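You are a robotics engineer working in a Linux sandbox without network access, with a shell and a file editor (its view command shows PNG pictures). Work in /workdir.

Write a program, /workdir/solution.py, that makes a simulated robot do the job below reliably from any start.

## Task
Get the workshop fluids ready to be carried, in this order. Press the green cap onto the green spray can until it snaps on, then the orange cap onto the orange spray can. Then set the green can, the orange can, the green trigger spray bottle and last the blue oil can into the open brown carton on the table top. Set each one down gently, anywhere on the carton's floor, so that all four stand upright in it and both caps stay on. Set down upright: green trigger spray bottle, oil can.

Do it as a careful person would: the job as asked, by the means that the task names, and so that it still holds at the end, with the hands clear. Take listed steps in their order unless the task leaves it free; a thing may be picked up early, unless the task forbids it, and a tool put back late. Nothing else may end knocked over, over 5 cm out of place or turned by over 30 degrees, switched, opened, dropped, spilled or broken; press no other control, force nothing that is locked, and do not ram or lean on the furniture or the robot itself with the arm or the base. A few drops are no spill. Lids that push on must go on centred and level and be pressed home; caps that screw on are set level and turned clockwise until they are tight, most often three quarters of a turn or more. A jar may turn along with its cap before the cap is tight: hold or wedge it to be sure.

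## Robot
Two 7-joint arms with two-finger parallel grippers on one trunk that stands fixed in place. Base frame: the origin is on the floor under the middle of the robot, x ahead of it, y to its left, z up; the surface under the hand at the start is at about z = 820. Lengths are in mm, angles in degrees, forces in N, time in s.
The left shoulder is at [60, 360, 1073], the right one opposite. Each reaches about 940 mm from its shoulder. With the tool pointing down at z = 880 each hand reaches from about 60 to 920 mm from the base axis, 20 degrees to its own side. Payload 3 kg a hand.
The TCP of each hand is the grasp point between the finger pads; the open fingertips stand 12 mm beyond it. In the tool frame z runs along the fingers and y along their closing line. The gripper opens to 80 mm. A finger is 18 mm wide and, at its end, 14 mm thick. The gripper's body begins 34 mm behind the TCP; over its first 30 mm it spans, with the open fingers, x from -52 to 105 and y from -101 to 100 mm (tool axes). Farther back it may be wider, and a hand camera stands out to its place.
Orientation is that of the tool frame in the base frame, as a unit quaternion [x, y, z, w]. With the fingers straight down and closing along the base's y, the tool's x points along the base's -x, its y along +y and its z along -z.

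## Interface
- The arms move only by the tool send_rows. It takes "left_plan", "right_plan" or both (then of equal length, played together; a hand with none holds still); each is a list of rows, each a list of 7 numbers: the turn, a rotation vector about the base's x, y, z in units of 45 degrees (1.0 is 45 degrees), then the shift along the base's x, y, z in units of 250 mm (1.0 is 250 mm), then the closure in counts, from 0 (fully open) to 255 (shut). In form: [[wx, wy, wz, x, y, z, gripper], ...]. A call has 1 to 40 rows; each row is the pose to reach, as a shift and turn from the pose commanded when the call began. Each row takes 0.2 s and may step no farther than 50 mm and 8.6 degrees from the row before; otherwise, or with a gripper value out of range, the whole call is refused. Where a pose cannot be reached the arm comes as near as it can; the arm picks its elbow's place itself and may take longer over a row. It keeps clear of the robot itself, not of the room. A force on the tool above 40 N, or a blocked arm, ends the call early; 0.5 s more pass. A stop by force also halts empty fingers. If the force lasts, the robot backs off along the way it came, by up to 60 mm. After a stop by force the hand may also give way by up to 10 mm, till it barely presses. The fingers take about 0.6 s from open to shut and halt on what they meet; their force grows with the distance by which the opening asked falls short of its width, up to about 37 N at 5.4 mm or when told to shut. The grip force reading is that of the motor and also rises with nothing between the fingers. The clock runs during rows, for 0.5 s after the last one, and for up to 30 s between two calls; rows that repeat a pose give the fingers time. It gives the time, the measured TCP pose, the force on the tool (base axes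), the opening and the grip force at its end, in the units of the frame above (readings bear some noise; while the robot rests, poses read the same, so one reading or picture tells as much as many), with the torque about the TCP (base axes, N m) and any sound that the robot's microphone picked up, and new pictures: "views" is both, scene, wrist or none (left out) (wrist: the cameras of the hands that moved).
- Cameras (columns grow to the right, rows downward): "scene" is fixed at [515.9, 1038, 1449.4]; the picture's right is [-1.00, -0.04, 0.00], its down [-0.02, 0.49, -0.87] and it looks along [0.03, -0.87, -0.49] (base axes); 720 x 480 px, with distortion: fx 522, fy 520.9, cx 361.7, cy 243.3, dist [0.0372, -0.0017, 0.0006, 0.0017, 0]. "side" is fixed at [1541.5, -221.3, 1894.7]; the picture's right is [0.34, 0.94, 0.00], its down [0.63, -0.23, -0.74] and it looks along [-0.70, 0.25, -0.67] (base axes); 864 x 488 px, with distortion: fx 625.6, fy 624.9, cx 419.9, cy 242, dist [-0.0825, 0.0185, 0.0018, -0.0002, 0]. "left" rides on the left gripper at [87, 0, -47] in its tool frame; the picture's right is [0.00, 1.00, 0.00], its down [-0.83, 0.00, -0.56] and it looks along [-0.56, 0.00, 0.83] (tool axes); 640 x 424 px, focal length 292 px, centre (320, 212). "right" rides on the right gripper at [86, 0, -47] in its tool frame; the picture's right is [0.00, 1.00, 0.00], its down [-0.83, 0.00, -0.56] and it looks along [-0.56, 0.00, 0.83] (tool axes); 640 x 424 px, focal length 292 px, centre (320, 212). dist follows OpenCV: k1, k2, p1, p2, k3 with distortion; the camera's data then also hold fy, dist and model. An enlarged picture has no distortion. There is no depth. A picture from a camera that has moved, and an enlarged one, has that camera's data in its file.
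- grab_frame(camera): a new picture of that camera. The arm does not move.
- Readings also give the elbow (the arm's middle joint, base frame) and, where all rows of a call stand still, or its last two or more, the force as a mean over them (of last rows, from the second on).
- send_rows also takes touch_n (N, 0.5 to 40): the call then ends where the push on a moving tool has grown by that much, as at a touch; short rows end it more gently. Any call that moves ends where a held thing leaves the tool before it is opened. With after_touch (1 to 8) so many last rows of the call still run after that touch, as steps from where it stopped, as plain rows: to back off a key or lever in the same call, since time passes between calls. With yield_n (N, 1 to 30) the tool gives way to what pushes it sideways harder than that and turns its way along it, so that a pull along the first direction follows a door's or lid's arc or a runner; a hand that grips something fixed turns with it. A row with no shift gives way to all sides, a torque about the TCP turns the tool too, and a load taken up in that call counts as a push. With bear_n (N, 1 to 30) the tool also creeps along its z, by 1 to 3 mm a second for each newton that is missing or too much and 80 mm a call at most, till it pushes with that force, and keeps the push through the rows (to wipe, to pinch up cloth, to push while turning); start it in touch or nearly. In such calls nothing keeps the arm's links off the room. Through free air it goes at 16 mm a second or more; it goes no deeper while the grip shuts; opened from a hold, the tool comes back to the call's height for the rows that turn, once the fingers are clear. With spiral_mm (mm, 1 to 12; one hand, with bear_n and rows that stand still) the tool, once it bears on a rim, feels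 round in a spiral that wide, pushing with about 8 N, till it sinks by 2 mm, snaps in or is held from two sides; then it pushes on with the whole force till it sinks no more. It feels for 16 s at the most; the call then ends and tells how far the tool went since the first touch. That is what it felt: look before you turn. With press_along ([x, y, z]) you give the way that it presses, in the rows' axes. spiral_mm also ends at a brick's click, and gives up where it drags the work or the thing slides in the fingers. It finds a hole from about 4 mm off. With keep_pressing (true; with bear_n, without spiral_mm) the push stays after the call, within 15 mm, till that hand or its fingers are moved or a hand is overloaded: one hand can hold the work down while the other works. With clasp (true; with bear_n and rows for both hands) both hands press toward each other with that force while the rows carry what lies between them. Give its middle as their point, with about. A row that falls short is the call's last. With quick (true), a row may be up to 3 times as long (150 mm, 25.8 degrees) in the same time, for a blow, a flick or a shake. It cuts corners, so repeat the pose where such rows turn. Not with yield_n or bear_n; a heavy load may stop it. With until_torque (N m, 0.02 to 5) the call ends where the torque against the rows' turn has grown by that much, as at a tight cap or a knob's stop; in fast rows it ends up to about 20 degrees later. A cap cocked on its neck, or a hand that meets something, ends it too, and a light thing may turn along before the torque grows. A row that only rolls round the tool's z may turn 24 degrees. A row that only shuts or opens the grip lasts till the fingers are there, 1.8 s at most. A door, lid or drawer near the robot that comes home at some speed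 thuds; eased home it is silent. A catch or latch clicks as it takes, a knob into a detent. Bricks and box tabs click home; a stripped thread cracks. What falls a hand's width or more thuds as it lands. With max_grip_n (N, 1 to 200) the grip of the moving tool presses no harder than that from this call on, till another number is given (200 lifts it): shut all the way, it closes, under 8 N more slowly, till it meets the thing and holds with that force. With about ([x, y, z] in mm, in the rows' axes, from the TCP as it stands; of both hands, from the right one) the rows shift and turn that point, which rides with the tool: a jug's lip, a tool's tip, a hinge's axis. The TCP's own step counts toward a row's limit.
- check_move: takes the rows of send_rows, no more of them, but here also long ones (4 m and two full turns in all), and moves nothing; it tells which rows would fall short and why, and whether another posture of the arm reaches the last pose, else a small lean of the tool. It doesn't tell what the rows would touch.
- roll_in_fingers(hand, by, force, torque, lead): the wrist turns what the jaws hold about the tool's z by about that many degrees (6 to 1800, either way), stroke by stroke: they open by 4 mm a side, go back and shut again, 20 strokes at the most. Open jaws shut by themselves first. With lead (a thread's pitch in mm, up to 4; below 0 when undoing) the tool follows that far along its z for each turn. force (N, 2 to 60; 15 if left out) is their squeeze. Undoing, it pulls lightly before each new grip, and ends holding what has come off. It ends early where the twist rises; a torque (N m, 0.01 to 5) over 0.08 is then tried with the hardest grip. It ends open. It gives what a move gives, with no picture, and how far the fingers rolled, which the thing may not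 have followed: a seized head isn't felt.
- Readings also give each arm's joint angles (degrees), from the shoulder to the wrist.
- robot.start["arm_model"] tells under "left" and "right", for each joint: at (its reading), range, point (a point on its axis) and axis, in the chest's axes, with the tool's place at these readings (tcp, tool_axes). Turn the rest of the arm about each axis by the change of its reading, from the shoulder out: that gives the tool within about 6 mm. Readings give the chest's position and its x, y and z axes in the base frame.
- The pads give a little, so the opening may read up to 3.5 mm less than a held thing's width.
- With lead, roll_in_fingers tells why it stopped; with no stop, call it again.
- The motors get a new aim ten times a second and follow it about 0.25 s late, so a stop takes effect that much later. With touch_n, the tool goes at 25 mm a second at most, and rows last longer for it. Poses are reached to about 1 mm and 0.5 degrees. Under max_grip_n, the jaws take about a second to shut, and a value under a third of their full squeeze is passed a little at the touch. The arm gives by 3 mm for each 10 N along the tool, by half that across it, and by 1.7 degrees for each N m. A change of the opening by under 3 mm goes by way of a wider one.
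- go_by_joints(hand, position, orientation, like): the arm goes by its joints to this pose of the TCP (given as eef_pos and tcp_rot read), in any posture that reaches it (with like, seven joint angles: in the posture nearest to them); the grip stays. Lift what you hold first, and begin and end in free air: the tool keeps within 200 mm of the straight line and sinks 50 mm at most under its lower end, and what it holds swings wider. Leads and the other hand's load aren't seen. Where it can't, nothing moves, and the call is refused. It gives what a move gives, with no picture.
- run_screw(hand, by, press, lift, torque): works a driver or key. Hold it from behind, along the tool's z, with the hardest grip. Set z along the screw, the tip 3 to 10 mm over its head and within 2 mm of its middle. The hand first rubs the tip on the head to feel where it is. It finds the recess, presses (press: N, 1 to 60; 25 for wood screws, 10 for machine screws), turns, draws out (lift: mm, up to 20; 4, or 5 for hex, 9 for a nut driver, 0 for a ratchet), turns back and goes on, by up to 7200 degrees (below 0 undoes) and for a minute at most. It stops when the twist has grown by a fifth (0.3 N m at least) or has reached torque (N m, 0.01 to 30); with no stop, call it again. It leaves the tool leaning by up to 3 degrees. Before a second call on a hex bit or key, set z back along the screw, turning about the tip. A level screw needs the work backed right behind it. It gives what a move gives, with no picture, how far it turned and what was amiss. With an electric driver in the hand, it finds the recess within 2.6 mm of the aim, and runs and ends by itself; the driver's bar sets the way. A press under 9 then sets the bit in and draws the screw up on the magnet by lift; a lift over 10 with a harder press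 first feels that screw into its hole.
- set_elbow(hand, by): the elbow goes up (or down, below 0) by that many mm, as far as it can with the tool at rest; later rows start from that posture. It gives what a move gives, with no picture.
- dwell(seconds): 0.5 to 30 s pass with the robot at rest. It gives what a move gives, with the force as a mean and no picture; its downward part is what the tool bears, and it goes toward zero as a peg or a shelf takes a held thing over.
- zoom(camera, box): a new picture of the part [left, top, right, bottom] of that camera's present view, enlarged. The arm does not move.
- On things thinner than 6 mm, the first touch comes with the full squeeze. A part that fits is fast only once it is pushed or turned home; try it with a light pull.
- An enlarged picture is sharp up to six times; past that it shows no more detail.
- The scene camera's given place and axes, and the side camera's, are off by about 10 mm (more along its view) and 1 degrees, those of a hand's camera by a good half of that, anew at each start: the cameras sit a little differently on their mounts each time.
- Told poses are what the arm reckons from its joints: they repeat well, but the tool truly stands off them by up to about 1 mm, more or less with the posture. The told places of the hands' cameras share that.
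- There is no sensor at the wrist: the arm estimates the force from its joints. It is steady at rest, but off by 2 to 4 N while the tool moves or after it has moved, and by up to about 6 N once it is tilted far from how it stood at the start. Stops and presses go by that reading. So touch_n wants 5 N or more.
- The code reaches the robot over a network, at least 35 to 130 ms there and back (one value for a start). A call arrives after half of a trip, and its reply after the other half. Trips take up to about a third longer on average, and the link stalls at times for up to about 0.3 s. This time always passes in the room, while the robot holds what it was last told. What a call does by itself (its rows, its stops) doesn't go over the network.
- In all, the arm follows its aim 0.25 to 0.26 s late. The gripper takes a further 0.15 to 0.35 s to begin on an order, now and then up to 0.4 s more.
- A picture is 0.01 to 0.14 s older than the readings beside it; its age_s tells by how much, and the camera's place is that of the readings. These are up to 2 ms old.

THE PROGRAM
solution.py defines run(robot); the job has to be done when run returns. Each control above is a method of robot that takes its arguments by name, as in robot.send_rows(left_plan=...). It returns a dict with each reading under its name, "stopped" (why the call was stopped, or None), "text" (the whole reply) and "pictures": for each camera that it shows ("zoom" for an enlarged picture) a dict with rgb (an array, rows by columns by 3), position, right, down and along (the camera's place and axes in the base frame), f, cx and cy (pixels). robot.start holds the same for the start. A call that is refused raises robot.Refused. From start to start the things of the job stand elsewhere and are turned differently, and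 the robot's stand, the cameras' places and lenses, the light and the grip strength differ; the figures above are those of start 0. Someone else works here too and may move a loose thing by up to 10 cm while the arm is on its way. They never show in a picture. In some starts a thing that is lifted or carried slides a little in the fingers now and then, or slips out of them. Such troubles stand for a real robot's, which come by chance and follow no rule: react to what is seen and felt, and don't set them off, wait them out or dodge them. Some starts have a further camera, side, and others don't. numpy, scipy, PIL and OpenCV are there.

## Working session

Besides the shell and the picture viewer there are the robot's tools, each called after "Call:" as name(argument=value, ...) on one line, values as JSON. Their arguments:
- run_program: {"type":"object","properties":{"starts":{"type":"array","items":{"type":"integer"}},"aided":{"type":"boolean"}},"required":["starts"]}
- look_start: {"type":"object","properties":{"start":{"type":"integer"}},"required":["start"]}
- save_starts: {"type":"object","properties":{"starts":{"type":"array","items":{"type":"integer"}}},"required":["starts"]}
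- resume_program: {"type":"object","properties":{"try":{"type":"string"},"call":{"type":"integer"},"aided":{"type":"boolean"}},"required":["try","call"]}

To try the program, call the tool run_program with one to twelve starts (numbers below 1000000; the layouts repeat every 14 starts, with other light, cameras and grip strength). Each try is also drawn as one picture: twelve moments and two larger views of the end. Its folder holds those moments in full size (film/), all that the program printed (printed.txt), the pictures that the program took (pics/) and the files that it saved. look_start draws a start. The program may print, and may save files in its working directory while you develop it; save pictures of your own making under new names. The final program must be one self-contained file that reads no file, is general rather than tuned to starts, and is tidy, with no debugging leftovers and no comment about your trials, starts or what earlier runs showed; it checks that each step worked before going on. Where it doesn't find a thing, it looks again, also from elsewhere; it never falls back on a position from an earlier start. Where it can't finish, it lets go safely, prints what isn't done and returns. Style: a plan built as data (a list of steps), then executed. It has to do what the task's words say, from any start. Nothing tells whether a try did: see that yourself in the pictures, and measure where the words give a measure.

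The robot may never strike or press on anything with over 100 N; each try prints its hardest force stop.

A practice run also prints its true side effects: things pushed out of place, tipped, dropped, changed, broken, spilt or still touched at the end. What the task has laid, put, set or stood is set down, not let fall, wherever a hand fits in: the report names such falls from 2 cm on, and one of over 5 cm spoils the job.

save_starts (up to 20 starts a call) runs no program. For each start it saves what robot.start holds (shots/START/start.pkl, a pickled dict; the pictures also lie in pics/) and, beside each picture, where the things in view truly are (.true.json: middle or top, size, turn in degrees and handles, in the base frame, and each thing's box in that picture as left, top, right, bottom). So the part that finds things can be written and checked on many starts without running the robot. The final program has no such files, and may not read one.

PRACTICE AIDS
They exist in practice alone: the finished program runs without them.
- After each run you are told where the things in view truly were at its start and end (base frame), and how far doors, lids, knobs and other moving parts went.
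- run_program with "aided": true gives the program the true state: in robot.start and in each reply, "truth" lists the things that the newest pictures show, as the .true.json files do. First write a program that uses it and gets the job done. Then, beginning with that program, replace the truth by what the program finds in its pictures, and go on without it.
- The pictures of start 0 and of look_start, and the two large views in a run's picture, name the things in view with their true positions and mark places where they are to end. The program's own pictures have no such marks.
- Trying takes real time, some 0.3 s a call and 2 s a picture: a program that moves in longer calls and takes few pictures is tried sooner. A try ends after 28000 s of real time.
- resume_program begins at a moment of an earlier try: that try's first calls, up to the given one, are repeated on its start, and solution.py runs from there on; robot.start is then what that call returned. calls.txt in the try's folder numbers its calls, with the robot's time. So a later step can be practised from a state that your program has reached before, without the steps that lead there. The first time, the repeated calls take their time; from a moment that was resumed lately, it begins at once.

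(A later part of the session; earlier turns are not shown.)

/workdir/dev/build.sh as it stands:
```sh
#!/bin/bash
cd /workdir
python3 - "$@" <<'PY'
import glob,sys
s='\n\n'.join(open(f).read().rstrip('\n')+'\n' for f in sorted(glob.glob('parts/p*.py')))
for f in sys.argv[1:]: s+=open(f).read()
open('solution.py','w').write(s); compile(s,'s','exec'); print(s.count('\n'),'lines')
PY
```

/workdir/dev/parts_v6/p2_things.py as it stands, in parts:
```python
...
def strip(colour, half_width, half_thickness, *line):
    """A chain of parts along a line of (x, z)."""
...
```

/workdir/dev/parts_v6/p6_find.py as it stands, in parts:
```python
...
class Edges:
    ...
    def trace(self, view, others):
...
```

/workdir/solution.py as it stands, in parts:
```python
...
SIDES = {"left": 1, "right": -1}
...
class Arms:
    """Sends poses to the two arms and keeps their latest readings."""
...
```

Call:
run_program(starts=[99,100,101,102,103,104,105,106,107,108,109,110])

```text
start 99: the program ran to its end; ended at 523 s after 282 calls; force stops 0; side effects: spray tipped; spray is still touched; picture: runs/029_start99/film.png
truly, at the start (base frame, mm): chain lube can middle [625.0, -455.0, 901.0], turned -115.0 degrees; brake cleaner can middle [444.0, 406.0, 901.0], turned 177.0 degrees; empty brake carton middle [640.0, -60.0, 865.0], turned -90.0 degrees; spray bottle middle [418.0, 60.0, 932.0], turned 158.0 degrees; oil can middle [417.0, -93.0, 913.0], turned -22.0 degrees; spray bottle trigger middle [446.0, 49.0, 1000.0], turned to -0.0 degrees (shut 0.0, open 20.0); lid middle [460.0, -310.0, 843.0], turned -90.0 degrees; lid middle [450.0, 190.0, 843.0], turned -90.0 degrees; thru axle middle [760.0, 233.0, 864.0], turned -41.0 degrees
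truly, at the end (base frame, mm): chain lube can middle [690.0, -89.0, 904.0], turned -76.0 degrees; brake cleaner can middle [589.0, 50.0, 904.0], turned 143.0 degrees; empty brake carton middle [640.0, -60.0, 865.0], turned -90.0 degrees; spray bottle middle [236.0, 87.0, 820.0], turned -7.0 degrees; oil can middle [417.0, -93.0, 913.0], turned -22.0 degrees
truly, parts that move: spray bottle trigger turns from 0 (shut) to 20 (open) degrees: -0 at the start, -0 to -0 on the way, -0 at the end; red rebound knob turns from 0 (shut) to 180 (open) degrees: 0 at the start, 0 to 0 on the way, 0 at the end; sliding jaw slides from 0 (shut) to 125 (open) mm: 0 at the start, 0 to 0 on the way, 0 at the end
done: press the green cap onto the green can
done: press the orange cap onto the orange can
done: set the green can into the carton
done: set the orange can into the carton
trouble: the left hand has nothing in its fingers
trouble: cannot find the spray bottle
trouble: cannot find the spray bottle
trouble: cannot find the spray bottle
trouble: cannot find the spray bottle
trouble: cannot find the spray bottle
not done: set the spray bottle into the carton
not done: set the oil can into the carton

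start 100: the program ran to its end; ended at 365 s after 209 calls; force stops 0; side effects: none; picture: runs/029_start100/film.png
truly, at the start (base frame, mm): chain lube can middle [401.0, -332.0, 901.0], turned 118.0 degrees; brake cleaner can middle [742.0, 191.0, 901.0], turned -26.0 degrees; empty brake carton middle [655.0, -55.0, 865.0], turned -135.0 degrees; spray bottle middle [590.0, 230.0, 932.0], turned -52.0 degrees; oil can middle [453.0, 109.0, 913.0], turned 53.0 degrees; spray bottle trigger middle [571.0, 254.0, 1000.0], turned to -0.0 degrees (shut 0.0, open 20.0); slide gauge middle [709.0, -228.0, 826.0], turned -135.0 degrees; sliding jaw middle [764.0, -197.0, 828.0], slid to 0.0 (shut 0.0, open 125.0); 4 mm hex key middle [836.0, -312.0, 822.0], turned -135.0 degrees; parts brush middle [580.0, -495.0, 837.0], turned -125.0 degrees; lid middle [708.0, 282.0, 843.0], turned -135.0 degrees; 5 mm hex key middle [882.0, -358.0, 822.0], turned -135.0 degrees; sponge middle [743.0, -502.0, 836.0]
truly, at the end (base frame, mm): chain lube can middle [612.0, -168.0, 904.0], turned 156.0 degrees; brake cleaner can middle [541.0, -97.0, 904.0], turned -36.0 degrees; empty brake carton middle [655.0, -55.0, 865.0], turned -135.0 degrees; spray bottle middle [653.0, -60.0, 935.0], turned -16.0 degrees; oil can middle [717.0, 5.0, 916.0], turned 105.0 degrees; parts brush middle [580.0, -495.0, 837.0], turned -125.0 degrees
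truly, parts that move: spray bottle trigger turns from 0 (shut) to 20 (open) degrees: -0 at the start, -0 to -0 on the way, -0 at the end; sliding jaw slides from 0 (shut) to 125 (open) mm: 0 at the start, 0 to 0 on the way, 0 at the end; red rebound knob turns from 0 (shut) to 180 (open) degrees: 0 at the start, 0 to 0 on the way, 0 at the end
done: press the green cap onto the green can
done: press the orange cap onto the orange can
trouble: the right hand has nothing in its fingers
done: set the green can into the carton
done: set the orange can into the carton
done: set the spray bottle into the carton
done: set the oil can into the carton

start 101: the program ran to its end; ended at 294 s after 174 calls; force stops 0; side effects: none; picture: runs/029_start101/film.png
truly, at the start (base frame, mm): chain lube can middle [813.0, -285.0, 901.0], turned -106.0 degrees; brake cleaner can middle [696.0, 334.0, 901.0], turned -170.0 degrees; empty brake carton middle [766.0, 0.0, 865.0], turned -90.0 degrees; spray bottle middle [572.0, 78.0, 932.0], turned -127.0 degrees; oil can middle [536.0, -90.0, 913.0], turned -90.0 degrees; spray bottle trigger middle [591.0, 102.0, 1000.0], turned to -0.0 degrees (shut 0.0, open 20.0); lid middle [576.0, 250.0, 843.0], turned -90.0 degrees; lid middle [586.0, -250.0, 843.0], turned -90.0 degrees
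truly, at the end (base frame, mm): chain lube can middle [811.0, -33.0, 904.0], turned -119.0 degrees; brake cleaner can middle [817.0, 115.0, 904.0], turned -164.0 degrees; empty brake carton middle [766.0, 0.0, 865.0], turned -90.0 degrees; spray bottle middle [710.0, 90.0, 935.0], turned 90.0 degrees; oil can middle [732.0, -54.0, 916.0], turned -105.0 degrees
truly, parts that move: spray bottle trigger turns from 0 (shut) to 20 (open) degrees: -0 at the start, -0 to -0 on the way, -0 at the end; sliding jaw slides from 0 (shut) to 125 (open) mm: 0 at the start, 0 to 0 on the way, 0 at the end; red rebound knob turns from 0 (shut) to 180 (open) degrees: 0 at the start, 0 to 0 on the way, 0 at the end
done: press the green cap onto the green can
done: press the orange cap onto the orange can
done: set the green can into the carton
done: set the orange can into the carton
done: set the spray bottle into the carton
done: set the oil can into the carton

start 102: the program ran to its end; ended at 314 s after 179 calls; force stops 0; side effects: none; picture: runs/029_start102/film.png
truly, at the start (base frame, mm): chain lube can middle [834.0, -351.0, 901.0], turned -30.0 degrees; brake cleaner can middle [639.0, 378.0, 901.0], turned -176.0 degrees; empty brake carton middle [757.0, 34.0, 865.0], turned -87.0 degrees; spray bottle middle [531.0, 152.0, 932.0], turned 177.0 degrees; oil can middle [513.0, -77.0, 913.0], turned -122.0 degrees; spray bottle trigger middle [562.0, 151.0, 1000.0], turned to -0.0 degrees (shut 0.0, open 20.0); lid middle [560.0, 250.0, 843.0], turned -90.0 degrees; lid middle [570.0, -250.0, 843.0], turned -90.0 degrees
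truly, at the end (base frame, mm): chain lube can middle [805.0, 7.0, 904.0], turned 39.0 degrees; brake cleaner can middle [801.0, 149.0, 904.0], turned 108.0 degrees; empty brake carton middle [757.0, 34.0, 865.0], turned -87.0 degrees; spray bottle middle [702.0, 103.0, 935.0], turned 78.0 degrees; oil can middle [725.0, -21.0, 916.0], turned -102.0 degrees
truly, parts that move: spray bottle trigger turns from 0 (shut) to 20 (open) degrees: -0 at the start, -0 to -0 on the way, -0 at the end; sliding jaw slides from 0 (shut) to 125 (open) mm: 0 at the start, 0 to 0 on the way, 0 at the end; red rebound knob turns from 0 (shut) to 180 (open) degrees: 0 at the start, 0 to 0 on the way, 0 at the end
done: press the green cap onto the green can
done: press the orange cap onto the orange can
done: set the green can into the carton
done: set the orange can into the carton
done: set the spray bottle into the carton
done: set the oil can into the carton

start 103: the program ran to its end; ended at 316 s after 181 calls; force stops 0; side effects: none; picture: runs/029_start103/film.png
truly, at the start (base frame, mm): chain lube can middle [743.0, -397.0, 901.0], turned -109.0 degrees; brake cleaner can middle [667.0, 369.0, 901.0], turned 95.0 degrees; empty brake carton middle [809.0, 0.0, 865.0], turned -90.0 degrees; spray bottle middle [461.0, 231.0, 932.0], turned -133.0 degrees; oil can middle [598.0, 34.0, 913.0], turned 55.0 degrees; spray bottle trigger middle [482.0, 253.0, 1000.0], turned to -0.0 degrees (shut 0.0, open 20.0); lid middle [629.0, -250.0, 843.0], turned -90.0 degrees; lid middle [619.0, 250.0, 843.0], turned -90.0 degrees
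truly, at the end (base frame, mm): chain lube can middle [854.0, -106.0, 904.0], turned -139.0 degrees; brake cleaner can middle [759.0, -79.0, 904.0], turned 121.0 degrees; empty brake carton middle [809.0, 0.0, 865.0], turned -90.0 degrees; spray bottle middle [840.0, -1.0, 935.0], turned 164.0 degrees; oil can middle [812.0, 88.0, 916.0], turned 150.0 degrees
truly, parts that move: spray bottle trigger turns from 0 (shut) to 20 (open) degrees: -0 at the start, -0 to -0 on the way, -0 at the end; red rebound knob turns from 0 (shut) to 180 (open) degrees: 0 at the start, 0 to 0 on the way, 0 at the end; sliding jaw slides from 0 (shut) to 125 (open) mm: 0 at the start, 0 to 0 on the way, 0 at the end
done: press the green cap onto the green can
done: press the orange cap onto the orange can
done: set the green can into the carton
done: set the orange can into the carton
done: set the spray bottle into the carton
done: set the oil can into the carton

start 104: the program ran to its end; ended at 302 s after 172 calls; force stops 0; side effects: none; picture: runs/029_start104/film.png
truly, at the start (base frame, mm): chain lube can middle [673.0, -381.0, 901.0], turned 89.0 degrees; brake cleaner can middle [519.0, 395.0, 901.0], turned 4.0 degrees; empty brake carton middle [590.0, 9.0, 865.0], turned -90.0 degrees; spray bottle middle [333.0, 101.0, 932.0], turned -73.0 degrees; oil can middle [321.0, -85.0, 913.0], turned 159.0 degrees; lid middle [410.0, -241.0, 843.0], turned -90.0 degrees; spray bottle trigger middle [324.0, 130.0, 1000.0], turned to -0.0 degrees (shut 0.0, open 20.0); thru axle middle [710.0, 283.0, 864.0], turned -41.0 degrees; red rebound knob middle [687.0, 360.0, 839.0], turned to 0.0 degrees (shut 0.0, open 180.0); lid middle [400.0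, 259.0, 843.0], turned -90.0 degrees
truly, at the end (base frame, mm): chain lube can middle [638.0, -102.0, 904.0], turned 119.0 degrees; brake cleaner can middle [538.0, -98.0, 904.0], turned -32.0 degrees; empty brake carton middle [590.0, 9.0, 865.0], turned -90.0 degrees; spray bottle middle [535.0, 12.0, 935.0], turned -91.0 degrees; oil can middle [627.0, 62.0, 916.0], turned 72.0 degrees
truly, parts that move: spray bottle trigger turns from 0 (shut) to 20 (open) degrees: -0 at the start, -0 to -0 on the way, -0 at the end; red rebound knob turns from 0 (shut) to 180 (open) degrees: 0 at the start, 0 to 0 on the way, 0 at the end; sliding jaw slides from 0 (shut) to 125 (open) mm: -0 at the start, -0 to -0 on the way, -0 at the end
done: press the green cap onto the green can
done: press the orange cap onto the orange can
done: set the green can into the carton
done: set the orange can into the carton
done: set the spray bottle into the carton
done: set the oil can into the carton

start 105: the program ran to its end; ended at 310 s after 182 calls; force stops 0; side effects: none; picture: runs/029_start105/film.png
truly, at the start (base frame, mm): chain lube can middle [782.0, -325.0, 901.0], turned -70.0 degrees; brake cleaner can middle [715.0, 305.0, 901.0], turned -95.0 degrees; empty brake carton middle [771.0, 48.0, 865.0], turned -96.0 degrees; spray bottle middle [600.0, 196.0, 932.0], turned 77.0 degrees; oil can middle [526.0, 24.0, 913.0], turned -48.0 degrees; spray bottle trigger middle [593.0, 166.0, 1000.0], turned to -0.0 degrees (shut 0.0, open 20.0); lid middle [610.0, -191.0, 843.0], turned -90.0 degrees; lid middle [600.0, 309.0, 843.0], turned -90.0 degrees
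truly, at the end (base frame, mm): chain lube can middle [811.0, -9.0, 904.0], turned -6.0 degrees; brake cleaner can middle [832.0, 152.0, 904.0], turned -121.0 degrees; empty brake carton middle [771.0, 48.0, 865.0], turned -96.0 degrees; spray bottle middle [723.0, 101.0, 935.0], turned 67.0 degrees; oil can middle [739.0, -8.0, 916.0], turned -126.0 degrees
truly, parts that move: spray bottle trigger turns from 0 (shut) to 20 (open) degrees: -0 at the start, -0 to -0 on the way, -0 at the end; sliding jaw slides from 0 (shut) to 125 (open) mm: 0 at the start, 0 to 0 on the way, 0 at the end; red rebound knob turns from 0 (shut) to 180 (open) degrees: 0 at the start, 0 to 0 on the way, 0 at the end
done: press the green cap onto the green can
done: press the orange cap onto the orange can
done: set the green can into the carton
done: set the orange can into the carton
done: set the spray bottle into the carton
done: set the oil can into the carton

start 106: the program ran to its end; ended at 365 s after 207 calls; force stops 0; side effects: none; picture: runs/029_start106/film.png
truly, at the start (base frame, mm): chain lube can middle [628.0, -323.0, 901.0], turned -148.0 degrees; brake cleaner can middle [539.0, 222.0, 901.0], turned -178.0 degrees; empty brake carton middle [616.0, -1.0, 865.0], turned -101.0 degrees; spray bottle middle [393.0, 107.0, 932.0], turned 136.0 degrees; oil can middle [394.0, -61.0, 913.0], turned 96.0 degrees; lid middle [460.0, -245.0, 843.0], turned -90.0 degrees; spray bottle trigger middle [415.0, 86.0, 1000.0], turned to -0.0 degrees (shut 0.0, open 20.0); thru axle middle [760.0, 333.0, 864.0], turned -41.0 degrees; lid middle [450.0, 255.0, 843.0], turned -90.0 degrees; red rebound knob middle [737.0, 411.0, 839.0],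 turned to 0.0 degrees (shut 0.0, open 180.0)
truly, at the end (base frame, mm): chain lube can middle [616.0, -1.0, 904.0], turned -119.0 degrees; brake cleaner can middle [587.0, 116.0, 904.0], turned 158.0 degrees; empty brake carton middle [616.0, -1.0, 865.0], turned -101.0 degrees; spray bottle middle [685.0, 79.0, 935.0], turned 95.0 degrees; oil can middle [597.0, -85.0, 916.0], turned -40.0 degrees
truly, parts that move: spray bottle trigger turns from 0 (shut) to 20 (open) degrees: -0 at the start, -0 to -0 on the way, -0 at the end; red rebound knob turns from 0 (shut) to 180 (open) degrees: 0 at the start, 0 to 0 on the way, 0 at the end; sliding jaw slides from 0 (shut) to 125 (open) mm: 0 at the start, 0 to 0 on the way, 0 at the end
done: press the green cap onto the green can
done: press the orange cap onto the orange can
done: set the green can into the carton
done: set the orange can into the carton
trouble: the left hand has nothing in its fingers
done: set the spray bottle into the carton
done: set the oil can into the carton

start 107: the program ran to its end; ended at 320 s after 177 calls; force stops 0; side effects: none; picture: runs/029_start107/film.png
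truly, at the start (base frame, mm): chain lube can middle [823.0, -388.0, 901.0], turned 94.0 degrees; brake cleaner can middle [698.0, 429.0, 901.0], turned -83.0 degrees; empty brake carton middle [792.0, 40.0, 865.0], turned -88.0 degrees; spray bottle middle [524.0, 166.0, 932.0], turned -18.0 degrees; oil can middle [578.0, -20.0, 913.0], turned 89.0 degrees; spray bottle trigger middle [495.0, 176.0, 1000.0], turned to -0.0 degrees (shut 0.0, open 20.0); lid middle [600.0, 335.0, 843.0], turned -90.0 degrees; lid middle [610.0, -165.0, 843.0], turned -90.0 degrees
truly, at the end (base frame, mm): chain lube can middle [847.0, -70.0, 904.0], turned 151.0 degrees; brake cleaner can middle [745.0, -47.0, 904.0], turned -151.0 degrees; empty brake carton middle [792.0, 40.0, 865.0], turned -88.0 degrees; spray bottle middle [822.0, 40.0, 935.0], turned 166.0 degrees; oil can middle [796.0, 128.0, 916.0], turned 153.0 degrees
truly, parts that move: spray bottle trigger turns from 0 (shut) to 20 (open) degrees: -0 at the start, -0 to -0 on the way, -0 at the end; sliding jaw slides from 0 (shut) to 125 (open) mm: -0 at the start, -0 to -0 on the way, -0 at the end; red rebound knob turns from 0 (shut) to 180 (open) degrees: 0 at the start, 0 to 0 on the way, 0 at the end
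done: press the green cap onto the green can
done: press the orange cap onto the orange can
done: set the green can into the carton
done: set the orange can into the carton
done: set the spray bottle into the carton
done: set the oil can into the carton

start 108: the program ran to its end; ended at 309 s after 177 calls; force stops 0; side effects: none; picture: runs/029_start108/film.png
truly, at the start (base frame, mm): chain lube can middle [659.0, -475.0, 901.0], turned 149.0 degrees; brake cleaner can middle [543.0, 415.0, 901.0], turned 64.0 degrees; empty brake carton middle [639.0, 5.0, 865.0], turned 87.0 degrees; spray bottle middle [389.0, 122.0, 932.0], turned 179.0 degrees; oil can middle [363.0, -52.0, 913.0], turned -9.0 degrees; spray bottle trigger middle [419.0, 122.0, 1000.0], turned to -0.0 degrees (shut 0.0, open 20.0); lid middle [469.0, -250.0, 843.0], turned -90.0 degrees; lid middle [459.0, 250.0, 843.0], turned -90.0 degrees
truly, at the end (base frame, mm): chain lube can middle [588.0, -22.0, 904.0], turned -173.0 degrees; brake cleaner can middle [696.0, 110.0, 904.0], turned 43.0 degrees; empty brake carton middle [639.0, 5.0, 865.0], turned 87.0 degrees; spray bottle middle [607.0, 99.0, 935.0], turned -123.0 degrees; oil can middle [674.0, -45.0, 916.0], turned -78.0 degrees
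truly, parts that move: spray bottle trigger turns from 0 (shut) to 20 (open) degrees: -0 at the start, -0 to -0 on the way, -0 at the end; red rebound knob turns from 0 (shut) to 180 (open) degrees: 0 at the start, 0 to 0 on the way, 0 at the end; sliding jaw slides from 0 (shut) to 125 (open) mm: 0 at the start, 0 to 0 on the way, 0 at the end
done: press the green cap onto the green can
done: press the orange cap onto the orange can
done: set the green can into the carton
done: set the orange can into the carton
done: set the spray bottle into the carton
done: set the oil can into the carton

start 109: the program ran to its end; ended at 576 s after 284 calls; force stops 0; side effects: can tipped; can on the floor; can/cap on the floor; picture: runs/029_start109/film.png
truly, at the start (base frame, mm): chain lube can middle [412.0, -426.0, 901.0], turned 161.0 degrees; brake cleaner can middle [798.0, 169.0, 901.0], turned -41.0 degrees; empty brake carton middle [614.0, -143.0, 865.0], turned 45.0 degrees; spray bottle middle [510.0, 142.0, 932.0], turned 0.0 degrees; oil can middle [399.0, -56.0, 913.0], turned -38.0 degrees; spray bottle trigger middle [479.0, 142.0, 1000.0], turned to -0.0 degrees (shut 0.0, open 20.0); lid middle [696.0, 201.0, 843.0], turned -135.0 degrees; slide gauge middle [696.0, -309.0, 826.0], turned -135.0 degrees; parts brush middle [580.0, -495.0, 837.0], turned -125.0 degrees; sliding jaw middle [752.0, -278.0, 828.0], slid to 0.0 (shut 0.0, open 125.0); sponge middle [743.0, -502.0, 836.0]
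truly, at the end (base frame, mm): chain lube can middle [336.0, -575.0, 33.0], turned 131.0 degrees; brake cleaner can middle [799.0, 169.0, 901.0], turned -41.0 degrees; empty brake carton middle [614.0, -143.0, 865.0], turned 45.0 degrees; spray bottle middle [510.0, 142.0, 932.0], turned 0.0 degrees; oil can middle [399.0, -56.0, 913.0], turned -38.0 degrees; spray bottle trigger middle [479.0, 142.0, 1000.0], turned to -0.0 degrees (shut 0.0, open 20.0); parts brush middle [580.0, -495.0, 837.0], turned -125.0 degrees
truly, parts that move: spray bottle trigger turns from 0 (shut) to 20 (open) degrees: -0 at the start, -0 to -0 on the way, -0 at the end; sliding jaw slides from 0 (shut) to 125 (open) mm: 0 at the start, 0 to 0 on the way, 0 at the end; red rebound knob turns from 0 (shut) to 180 (open) degrees: 0 at the start, 0 to 0 on the way, 0 at the end
done: press the green cap onto the green can
trouble: the left hand has nothing in its fingers
done: press the orange cap onto the orange can
trouble: the right hand has nothing in its fingers
trouble: cannot find the green cap and the green can
trouble: cannot find the green cap and the green can
trouble: cannot find the green cap and the green can
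trouble: cannot find the green cap and the green can
trouble: cannot find the green cap and the green can
not done: set the green can into the carton
not done: set the orange can into the carton
not done: set the spray bottle into the carton
not done: set the oil can into the carton

start 110: the program ran to its end; ended at 312 s after 182 calls; force stops 0; side effects: none; picture: runs/029_start110/film.png
truly, at the start (base frame, mm): chain lube can middle [872.0, -519.0, 901.0], turned 25.0 degrees; brake cleaner can middle [674.0, 278.0, 901.0], turned -69.0 degrees; empty brake carton middle [790.0, -129.0, 865.0], turned -90.0 degrees; spray bottle middle [618.0, -40.0, 932.0], turned 179.0 degrees; oil can middle [611.0, -208.0, 913.0], turned -99.0 degrees; spray bottle trigger middle [649.0, -41.0, 1000.0], turned to -0.0 degrees (shut 0.0, open 20.0); lid middle [600.0, 121.0, 843.0], turned -90.0 degrees; lid middle [610.0, -379.0, 843.0], turned -90.0 degrees
truly, at the end (base frame, mm): chain lube can middle [838.0, -130.0, 904.0], turned 65.0 degrees; brake cleaner can middle [843.0, -24.0, 904.0], turned -52.0 degrees; empty brake carton middle [790.0, -129.0, 865.0], turned -90.0 degrees; spray bottle middle [743.0, -38.0, 935.0], turned -106.0 degrees; oil can middle [757.0, -180.0, 916.0], turned -104.0 degrees
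truly, parts that move: spray bottle trigger turns from 0 (shut) to 20 (open) degrees: -0 at the start, -0 to -0 on the way, -0 at the end; red rebound knob turns from 0 (shut) to 180 (open) degrees: 0 at the start, 0 to 0 on the way, 0 at the end; sliding jaw slides from 0 (shut) to 125 (open) mm: 0 at the start, 0 to 0 on the way, 0 at the end
done: press the green cap onto the green can
done: press the orange cap onto the orange can
done: set the green can into the carton
done: set the orange can into the carton
done: set the spray bottle into the carton
done: set the oil can into the carton
```

View /workdir/runs/029_start99/film.png

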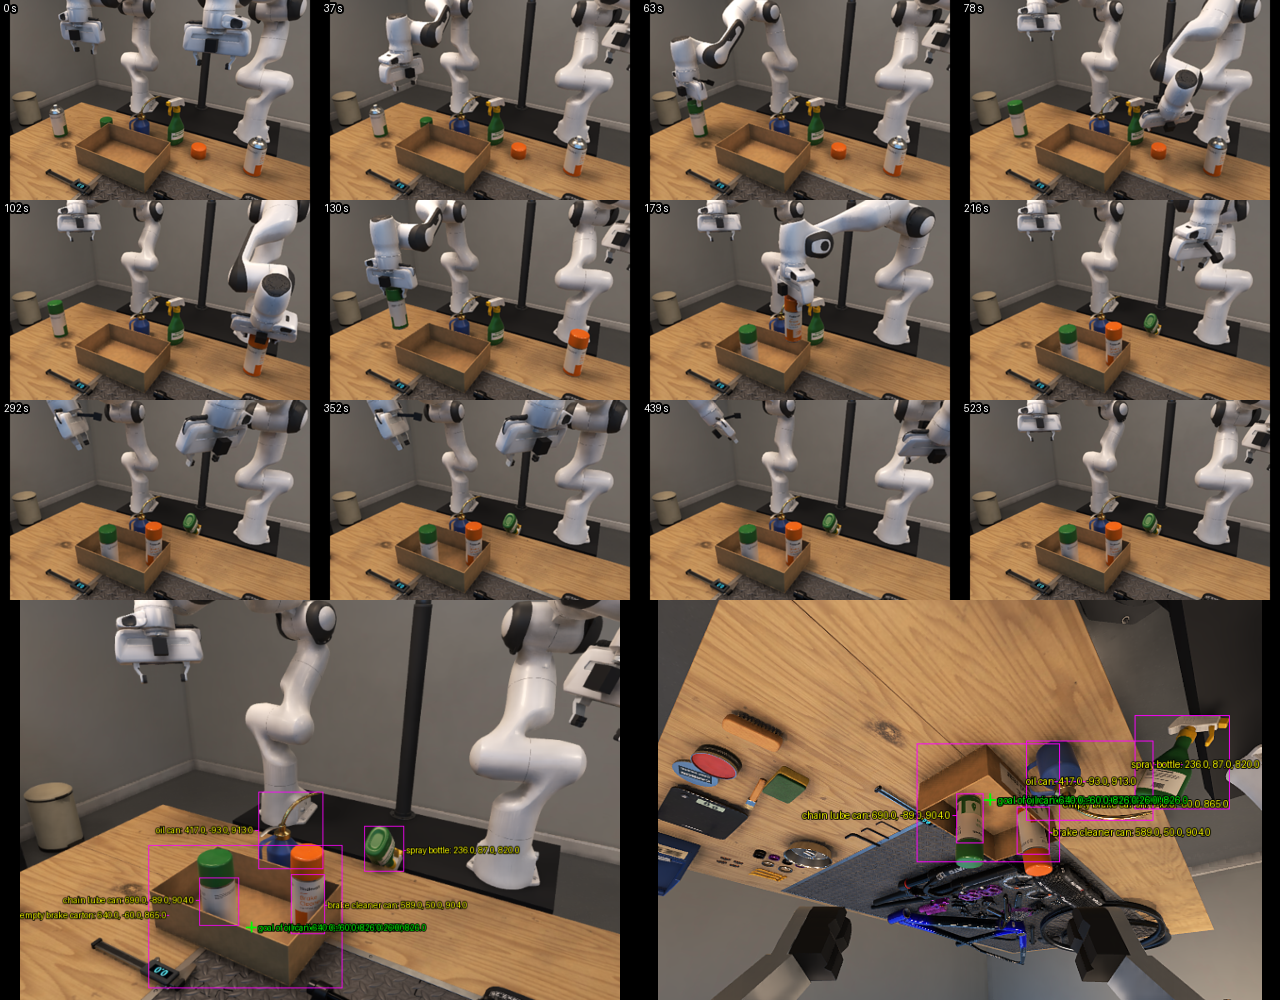

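View /workdir/runs/029_start109/film.png

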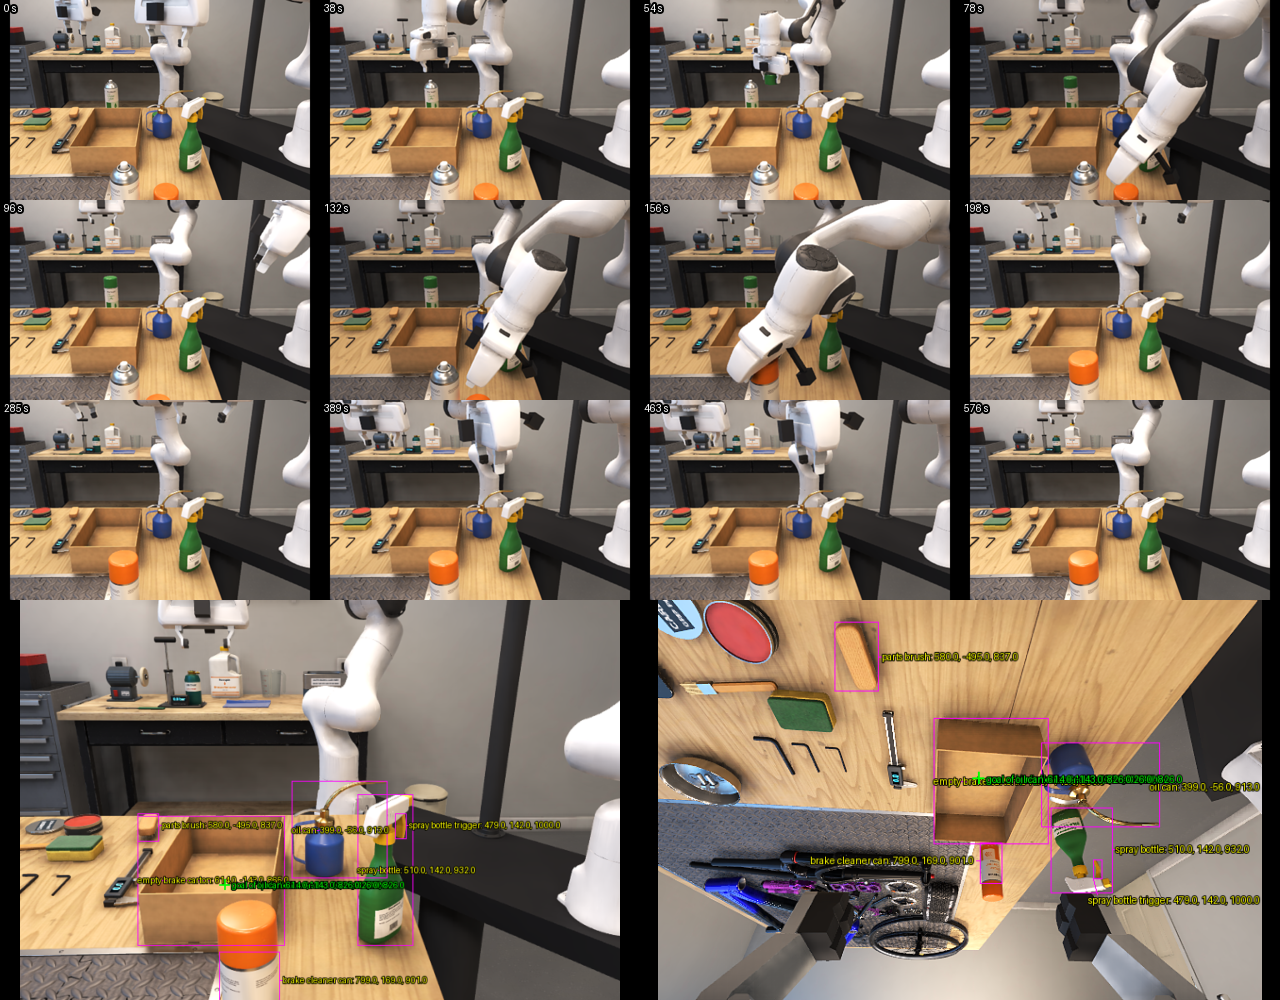

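```bash
cd /workdir/runs; ls 029_start99; ls 029_start99/pics | wc -l; sed -n 95,125p 029_start99/calls.txt | cut -c1-250; cat ../dev/t34.py
```

```text
calls.txt
film
film.png
pics
printed.txt
solution.py
256
95 170.4 s send_rows
96 172.6 s send_rows
97 172.8 s grab_frame
98 172.9 s grab_frame
99 175.0 s send_rows
100 179.1 s send_rows
101 182.2 s send_rows
102 183.4 s send_rows
103 185.4 s send_rows
104 185.5 s grab_frame
105 192.1 s send_rows
106 195.5 s send_rows
107 196.7 s send_rows
108 196.9 s grab_frame
109 198.5 s send_rows
110 202.6 s send_rows
111 202.7 s grab_frame
112 204.9 s send_rows
113 206.6 s send_rows
114 209.5 s send_rows
115 210.6 s dwell
116 212.4 s send_rows
117 215.7 s send_rows
118 219.1 s send_rows
119 220.9 s go_by_joints
120 221.0 s grab_frame
121 221.2 s grab_frame
122 223.8 s send_rows
123 223.9 s grab_frame
124 224.1 s grab_frame
125 227.3 s send_rows
import glob,re,collections
rows=[]
for d in sorted(glob.glob('/workdir/runs/0*_start*')):
    n=int(d.split('/')[-1][:3]); s=int(d.split('start')[-1])
    if n<12: continue
    try: T=open(d+'/trace.txt').read().split('\n')
    except: continue
    g=None; last=None; ev=[]
    for l in T:
        m=re.match(r'([\d.]+) ([lr]) \[(.*?)\] F\[(.*?)\] w([\d.]+)(.*)',l)
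        if m:
            p=eval(m[3]); w=float(m[5])
            if w<72 and g is None: g=(p,w,float(m[1])); last=None
            elif w<72 and 'force on the tool changed' in m[6] and last is None: last=(p,w)
            elif w>=72 and g is not None:
                if last:
                    z=g[0][2]; kind='cap' if z<880 and g[1]>60 else 'can' if g[1]>60 else 'bottle' if g[1]>20 else 'oil'
                    ev.append((kind,round(last[0][2]-z-(130 if kind=='cap' else 3),1),round(g[0][4]),round(last[1]-g[1],1)))
                g=None
        elif 'nothing in its' in l and g is not None:
            z=g[0][2]; kind='cap' if z<880 and g[1]>60 else 'can' if g[1]>60 else 'bottle' if g[1]>20 else 'oil'
            ev.append((kind,'SLIP',round(g[0][4]))); g=None
    odd=[e for e in ev if e[1]=='SLIP' or abs(e[1])>3]
    if odd and s<1000: print(n,s,odd)
```

```bash
cd /workdir/dev; export OPENBLAS_NUM_THREADS=1; cat > t51.py <<'E'
import glob,re
tries=0
for d in sorted(glob.glob('/workdir/runs/0*_start*')):
    n=int(d.split('/')[-1][:3]); s=int(d.split('start')[-1])
    if n<12 or s>=1000: continue
    try: T=open(d+'/trace.txt').read().split('\n')
    except: continue
    tries+=1; g=None
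    for i,l in enumerate(T):
        m=re.match(r'([\d.]+) ([lr]) \[(.*?)\] F\[(.*?)\] w([\d.]+)(.*)',l)
        if m:
            p=eval(m[3]); w=float(m[5])
            if w<72 and g is None: g=(p,w,float(m[1]))
            elif w>=72: g=None
        elif 'nothing in its' in l and g is not None:
            z=g[0][2]; kind='cap' if z<880 and g[1]>60 else 'can' if g[1]>60 else 'bottle' if g[1]>20 else 'oil'
            loc=next((x for x in T[i:] if x.startswith('locate')),'')
            th=re.findall(r'([a-z ]+)\[(.*?)\]y(-?\d+)t(\d+)',loc)
            top=[(a.strip(),b,t) for a,b,y,t in th if int(t)>5]
            near=min(th,key=lambda a:sum((u-v)**2 for u,v in zip(eval(a[1])[:2],g[0][:2]))) if th else None
            print(n,s,kind,'lean',round(g[0][4]),'at',[round(v) for v in g[0][:2]],re.findall(r'missing (\[.*?\])',loc),top or ('upright',near and near[:2]),'FAIL' if any('not done' in x for x in T) else '')
            g=None
print(tries)
E
python3 t51.py
```

```text
Traceback (most recent call last):
  File "/workdir/dev/t51.py", line 20, in <module>
    near=min(th,key=lambda a:sum((u-v)**2 for u,v in zip(eval(a[1])[:2],g[0][:2]))) if th else None
         ~~~^^^^^^^^^^^^^^^^^^^^^^^^^^^^^^^^^^^^^^^^^^^^^^^^^^^^^^^^^^^^^^^^^^^^^^^
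  File "/workdir/dev/t51.py", line 20, in <lambda>
    near=min(th,key=lambda a:sum((u-v)**2 for u,v in zip(eval(a[1])[:2],g[0][:2]))) if th else None
                                                         ~~~~^^^^^^
  File "<string>", line 1
    ] carton[765, 0, 820
    ^
SyntaxError: unmatched ']'
```

```bash
cd /workdir/dev; export OPENBLAS_NUM_THREADS=1; sed -i 's/\\\[(\.\*?)\\\]y/\\[([-0-9, ]+)\\]y/' t51.py; python3 t51.py | cut -c1-200
```

```text
14 45 cap lean 0 at [584, -250] ['[]'] [('green cap', '694, -207, 853', '90')] FAIL
19 56 cap lean -34 at [598, 344] ['[]'] ('upright', (' orange cap', '616, 476, 820')) FAIL
19 56 cap lean 0 at [616, 476] ['[]'] ('upright', (' orange cap', '596, 510, 820')) FAIL
19 56 oil lean 30 at [487, 69] ['[]'] ('upright', (' spray bottle', '751, 79, 823')) FAIL
19 60 cap lean 15 at [569, -248] ['[]'] ('upright', (' green cap', '617, -282, 820')) 
19 62 bottle lean 0 at [337, 92] ['[]'] ('upright', (' spray bottle', '401, 91, 820')) 
21 71 bottle lean 0 at [408, 64] ['[]'] ('upright', (' spray bottle', '411, 68, 820')) 
21 71 oil lean -30 at [444, -104] ['[]'] ('upright', (' oil can', '442, -104, 820')) 
21 72 bottle lean 0 at [596, 223] ["['spray bottle', 'oil can']"] ('upright', (' oil can', '469, 133, 820')) FAIL
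22 82 cap lean 28 at [607, -377] ['[]'] ('upright', (' oil can', '605, -235, 820')) 
23 94 bottle lean 0 at [378, 122] ["['spray bottle']"] ('upright', (' oil can', '390, -56, 820')) FAIL
23 96 cap lean 0 at [601, 121] ['[]'] ('upright', (' orange cap', '655, 129, 820')) 
23 98 can lean 34 at [792, -262] ["['green cap', 'green can']"] ('upright', (' carton', '791, 94, 820')) FAIL
24 62 can lean 0 at [520, 396] ['[]'] [('orange can', '523, 354, 853', '90')] FAIL
79
```

```bash
cd /workdir/dev; cat > e8.py <<'E'


def run(robot):
    arms = Arms(robot, None); hand = EXP_HAND
    def rows(dz, n, c): return [[0,0,0,0,0,dz*min((k+1)/n,1)/250,c] for k in range(n+1)]
    def say(r): print(round(r['clock'],1), np.round(r[hand+'_eef_pos']), r[hand+'_grip_width'], r[hand+'_finger_force'], r[hand+'_contact_force'], r['stopped'], [l for l in r['text'].splitlines() if l.startswith('heard')])
    say(robot.start)
    o = dict(max_grip_n=EXP_GRIP) if EXP_GRIP else {}
    say(robot.send_rows(**{hand+'_plan': [[0,0,0,0,0,0,255]]*2}, **o))
    say(robot.send_rows(**{hand+'_plan': rows(30,3,255)}))
    say(robot.send_rows(**{hand+'_plan': rows(88,4,255)}))
    say(robot.dwell(seconds=0.5))
E
./build.sh dev/e8.py; echo "EXP_HAND, EXP_GRIP = 'left', None" >> ../solution.py
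```

```text
1826 lines
```

Call:
resume_program(try="029_start99", call=111)

```text
start 99: the program ran to its end; ended at 209 s after 4 calls; force stops 0; side effects: none; picture: runs/030_start99/film.png
truly, at the start (base frame, mm): chain lube can middle [625.0, -455.0, 901.0], turned -115.0 degrees; brake cleaner can middle [444.0, 406.0, 901.0], turned 177.0 degrees; empty brake carton middle [640.0, -60.0, 865.0], turned -90.0 degrees; spray bottle middle [418.0, 60.0, 932.0], turned 158.0 degrees; oil can middle [417.0, -93.0, 913.0], turned -22.0 degrees; spray bottle trigger middle [446.0, 49.0, 1000.0], turned to -0.0 degrees (shut 0.0, open 20.0); lid middle [460.0, -310.0, 843.0], turned -90.0 degrees; lid middle [450.0, 190.0, 843.0], turned -90.0 degrees; thru axle middle [760.0, 233.0, 864.0], turned -41.0 degrees
truly, at the end (base frame, mm): chain lube can middle [690.0, -89.0, 904.0], turned -76.0 degrees; brake cleaner can middle [589.0, 50.0, 904.0], turned 143.0 degrees; empty brake carton middle [640.0, -60.0, 865.0], turned -90.0 degrees; spray bottle middle [418.0, 59.0, 932.0], turned 158.0 degrees; oil can middle [417.0, -93.0, 913.0], turned -22.0 degrees; spray bottle trigger middle [447.0, 48.0, 1000.0], turned to -0.0 degrees (shut 0.0, open 20.0); lid middle [589.0, 50.0, 976.0], turned -165.0 degrees; lid middle [690.0, -89.0, 976.0], turned -69.0 degrees
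truly, parts that move: spray bottle trigger turns from 0 (shut) to 20 (open) degrees: -0 at the start, -0 to -0 on the way, -0 at the end; red rebound knob turns from 0 (shut) to 180 (open) degrees: 0 at the start, 0 to 0 on the way, 0 at the end; sliding jaw slides from 0 (shut) to 125 (open) mm: 0 at the start, 0 to 0 on the way, 0 at the end
202.7 [ 408.   64. 1017.] 79.6 0.1 [-0.2, -0.2, 0.0] None []
204.7 [ 408.   64. 1017.] 23.9 29.0 [0.0, -0.1, 0.0] None []
206.2 [ 408.   64. 1048.] 23.9 28.9 [-0.7, -0.9, -6.1] None []
207.8 [ 408.   64. 1135.] 0.0 14.8 [-0.3, -1.3, -0.9] None []
208.9 [ 408.   64. 1135.] 0.0 14.4 [-0.2, -1.2, -0.6] None []
```

```bash
cd /workdir/dev; cat > e9.py <<'E'


def run(robot):
    print(robot.start['text'][:700]); robot.dwell(seconds=0.5)
E
./build.sh dev/e9.py; python3 - <<'E'
import glob,re
for d in ['021_start72','023_start94','023_start98','024_start62','019_start62','021_start71']:
    T=open(f'/workdir/runs/{d}/trace.txt').read().split('\n')
    i=next(i for i,l in enumerate(T) if 'nothing in its' in l); print(d); print('\n'.join(l[:110] for l in T[i-3:i+2]))
E
```

```text
1818 lines
021_start72
203.1 l [596.2, 223.0, 1056.0, -51.6, -0.0] F[-0.5, 2.0, -6.2] w23.8  
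204.8 l [596.3, 223.0, 1144.8, -51.7, 0.2] F[-0.3, 1.2, -6.0] w23.8  
206.8 l [573.6, 67.3, 1145.4, -86.1, -0.2] F[-0.5, 2.1, -6.0] w23.8  
## trouble: the left hand has nothing in its fingers
211.1 l [560.0, -26.6, 1150.3, -107.4, -0.0] F[-1.2, 3.0, 1.4] w79.9  
023_start94
look 33 left take
205.1 l [377.5, 122.3, 1025.6, -0.7, -0.0] F[-1.6, -1.2, -0.4] w24.0  
206.7 l [377.7, 122.3, 1056.0, -0.6, 0.2] F[-1.0, -0.4, -4.9] w24.0  
## trouble: the left hand has nothing in its fingers
210.0 l [377.2, 122.8, 1143.9, -0.6, 0.2] F[-1.7, 0.4, -0.2] w80.0  ['heard: thud']
023_start98
look 23 right take
131.9 r [792.1, -262.3, 979.4, 54.8, 33.9] F[-0.1, -0.9, 1.5] w65.5  
133.6 r [792.1, -261.9, 1009.8, 54.7, 33.8] F[-0.5, 1.8, -0.8] w65.5  
## trouble: the right hand has nothing in its fingers
138.7 r [791.8, -262.4, 1097.7, 54.8, 33.9] F[0.6, 0.8, 1.4] w79.8  ['heard: thud, thud']
024_start62
look 28 left take
161.5 l [520.4, 396.5, 969.4, 5.0, 0.0] F[0.1, -1.8, 0.6] w65.5  
163.1 l [520.5, 396.6, 999.6, 5.0, 0.0] F[-1.4, 0.1, -4.8] w65.5  
## trouble: the left hand has nothing in its fingers
168.8 l [520.4, 396.9, 1087.4, 5.0, 0.1] F[-1.2, -2.7, -1.6] w80.0  
019_start62
197.2 l [336.6, 91.9, 1025.9, -73.4, 0.1] F[-1.5, -1.6, 0.4] w23.8  
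198.8 l [336.8, 91.9, 1055.7, -73.4, 0.1] F[-0.7, 0.1, -7.0] w23.8  
200.6 l [336.6, 91.3, 1144.4, -73.4, 0.1] F[0.9, -1.4, -5.9] w23.8  
## trouble: the left hand has nothing in its fingers
205.9 l [483.4, 92.7, 1283.3, -74.0, 0.3] F[0.5, -1.2, -0.9] w80.0  
021_start71
look 33 left take
198.0 l [408.2, 64.2, 1026.5, -21.7, -0.0] F[1.0, -1.5, 0.4] w23.8  
199.6 l [407.8, 64.2, 1056.1, -21.7, -0.0] F[-0.8, -0.3, -5.1] w23.8  
## trouble: the left hand has nothing in its fingers
205.9 l [407.9, 64.7, 1144.8, -21.7, -0.0] F[-0.7, -1.2, -0.5] w80.0  
```

Call:
resume_program(try="029_start99", call=114)

```text
start 99: the program ran to its end; ended at 210 s after 1 calls; force stops 0; side effects: spray is still touched; picture: runs/031_start99/film.png
truly, at the start (base frame, mm): chain lube can middle [625.0, -455.0, 901.0], turned -115.0 degrees; brake cleaner can middle [444.0, 406.0, 901.0], turned 177.0 degrees; empty brake carton middle [640.0, -60.0, 865.0], turned -90.0 degrees; spray bottle middle [418.0, 60.0, 932.0], turned 158.0 degrees; oil can middle [417.0, -93.0, 913.0], turned -22.0 degrees; spray bottle trigger middle [446.0, 49.0, 1000.0], turned to -0.0 degrees (shut 0.0, open 20.0); lid middle [460.0, -310.0, 843.0], turned -90.0 degrees; lid middle [450.0, 190.0, 843.0], turned -90.0 degrees; thru axle middle [760.0, 233.0, 864.0], turned -41.0 degrees
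truly, at the end (base frame, mm): chain lube can middle [690.0, -89.0, 904.0], turned -76.0 degrees; brake cleaner can middle [589.0, 50.0, 904.0], turned 143.0 degrees; empty brake carton middle [640.0, -60.0, 865.0], turned -90.0 degrees; spray bottle middle [418.0, 60.0, 1095.0], turned 158.0 degrees; oil can middle [417.0, -93.0, 913.0], turned -22.0 degrees; spray bottle trigger middle [447.0, 48.0, 1163.0], turned to -0.0 degrees (shut 0.0, open 20.0); lid middle [589.0, 50.0, 976.0], turned -165.0 degrees; lid middle [690.0, -89.0, 976.0], turned -69.0 degrees
truly, parts that move: spray bottle trigger turns from 0 (shut) to 20 (open) degrees: -0 at the start, -0 to -0 on the way, -0 at the end
clock: 209.3
left_eef_pos: [408.3, 63.9, 1179.6]
left_tcp_rot: [0.982, -0.188, -0.002, 0.0]
left_contact_force: [0.4, -0.7, -4.2]
left_torque: [0.08, 0.08, 0.06]
left_grip_width: 23.9
left_finger_force: 29.2
left_joint angles: [-0.5, -23.3, 34.6, 122.2, 13.3, 77.9, -172.8]
left_elbow: [-2.0, 312.9, 1389.9]
right_eef_pos: [400.3, -470.0, 1250.2]
right_tcp_rot: [-0.419, 0.894, 0.066, 0.142]
right_contact_force: [-1.1, -1.1, -0.8]
right_torque: [-0.07, -0.37, 0.06]
right_grip_width: 79.8
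right_finger_force: 0.1
right_joint angles: [-2.3, -41.7, -17.0, 131.3, 5.3, 81.7, -66.5]
right_elbow: [-92.0, -377.9, 1361.0]
left joints allow a turn about the tool's z of: [40.0, -330.0]
chest position: [0.3
```

```bash
cd /workdir/dev; for d in 029_start109 029_start100 029_start106 023_start98 024_start62 023_start94; do echo $d; grep -B5 dwell ../runs/$d/calls.txt | tr '\n' ';'; echo; done
cat > e8.py <<'E'


def run(robot):
    hand = min(SIDES, key=lambda h: robot.start[h + '_eef_pos'][2])
    def rows(dz, n, c): return [[0,0,0,0,0,dz*min((k+1)/n,1)/250,c] for k in range(n+1)]
    def say(r): print(round(r[hand+'_eef_pos'][2]), r[hand+'_grip_width'], r[hand+'_finger_force'], (r['stopped'] or '')[:60], *[l for l in r['text'].splitlines() if l.startswith('heard')], end=' | '); return r
    o = dict(max_grip_n=EXP_GRIP) if EXP_GRIP else {}
    say(robot.send_rows(**{hand+'_plan': [[0,0,0,0,0,0,255]]*2}, **o))
    say(robot.send_rows(**{hand+'_plan': rows(30,3,255)}))
    say(robot.send_rows(**{hand+'_plan': rows(EXP_LIFT-30,4,255)}))
    say(robot.dwell(seconds=1.5))
E
./build.sh dev/e8.py; echo "EXP_GRIP, EXP_LIFT = None, 118" >> ../solution.py
```

```text
029_start109
50 83.4 s send_rows;51 83.5 s grab_frame;52 85.5 s send_rows;53 87.0 s send_rows;54 89.2 s send_rows;55 90.2 s dwell;--;109 177.6 s send_rows;110 177.7 s grab_frame;111 179.6 s send_rows;112 181.2 s send_rows;113 183.4 s send_rows;114 184.4 s dwell;
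029_start100
72 123.7 s send_rows;73 123.8 s grab_frame;74 125.8 s send_rows;75 127.4 s send_rows;76 129.6 s send_rows;77 130.7 s dwell;
029_start106

023_start98
75 130.3 s send_rows;76 130.4 s grab_frame;77 131.9 s send_rows;78 133.6 s send_rows;79 136.0 s send_rows;80 137.1 s dwell;
024_start62
92 159.3 s send_rows;93 159.5 s grab_frame;94 161.5 s send_rows;95 163.1 s send_rows;96 165.9 s send_rows;97 167.0 s dwell;
023_start94

1825 lines
```

Call:
resume_program(try="029_start109", call=110)

```text
start 109: the program ran to its end; ended at 185 s after 4 calls; force stops 0; side effects: can tipped; can on the floor; can/cap on the floor; can was dropped, not set down; picture: runs/032_start109/film.png
truly, at the start (base frame, mm): chain lube can middle [412.0, -426.0, 901.0], turned 161.0 degrees; brake cleaner can middle [798.0, 169.0, 901.0], turned -41.0 degrees; empty brake carton middle [614.0, -143.0, 865.0], turned 45.0 degrees; spray bottle middle [510.0, 142.0, 932.0], turned 0.0 degrees; oil can middle [399.0, -56.0, 913.0], turned -38.0 degrees; spray bottle trigger middle [479.0, 142.0, 1000.0], turned to -0.0 degrees (shut 0.0, open 20.0); lid middle [696.0, 201.0, 843.0], turned -135.0 degrees; slide gauge middle [696.0, -309.0, 826.0], turned -135.0 degrees; parts brush middle [580.0, -495.0, 837.0], turned -125.0 degrees; sliding jaw middle [752.0, -278.0, 828.0], slid to 0.0 (shut 0.0, open 125.0); sponge middle [743.0, -502.0, 836.0]
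truly, at the end (base frame, mm): chain lube can middle [283.0, -856.0, 33.0], turned 169.0 degrees; brake cleaner can middle [799.0, 169.0, 901.0], turned -41.0 degrees; empty brake carton middle [614.0, -143.0, 865.0], turned 45.0 degrees; spray bottle middle [510.0, 142.0, 932.0], turned 0.0 degrees; oil can middle [399.0, -56.0, 913.0], turned -38.0 degrees; parts brush middle [580.0, -495.0, 837.0], turned -125.0 degrees; slide gauge middle [696.0, -309.0, 826.0], turned -135.0 degrees; grip paste tin middle [679.0, -622.0, 833.0], turned -135.0 degrees; spray bottle trigger middle [479.0, 142.0, 1000.0], turned to -0.0 degrees (shut 0.0, open 20.0); sponge middle [743.0, -502.0, 836.0]
truly, parts that move: spray bottle trigger turns from 0 (shut) to 20 (open) degrees: -0 at the start, -0 to -0 on the way, -0 at the end; sliding jaw slides from 0 (shut) to 125 (open) mm: 0 at the start, 0 to 0 on the way, 0 at the end; red rebound knob turns from 0 (shut) to 180 (open) degrees: 0 at the start, 0 to 0 on the way, 0 at the end
970 64.7 27.3  | 999 64.7 27.1  | 1088 0.0 19.8 stopped in row 5 (right hand): the held thing left the tool; heard: thud, thud, thud | 1088 0.0 19.6  |
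```

```bash
cd /workdir/dev; tail -3 ../solution.py; diff -r ../parts parts_v6 && echo same; ./build.sh dev/e8.py; echo "EXP_GRIP, EXP_LIFT = 10, 118" >> ../solution.py
```

```text
    say(robot.send_rows(**{hand+'_plan': rows(EXP_LIFT-30,4,255)}))
    say(robot.dwell(seconds=1.5))
EXP_GRIP, EXP_LIFT = None, 118
same
1825 lines
```

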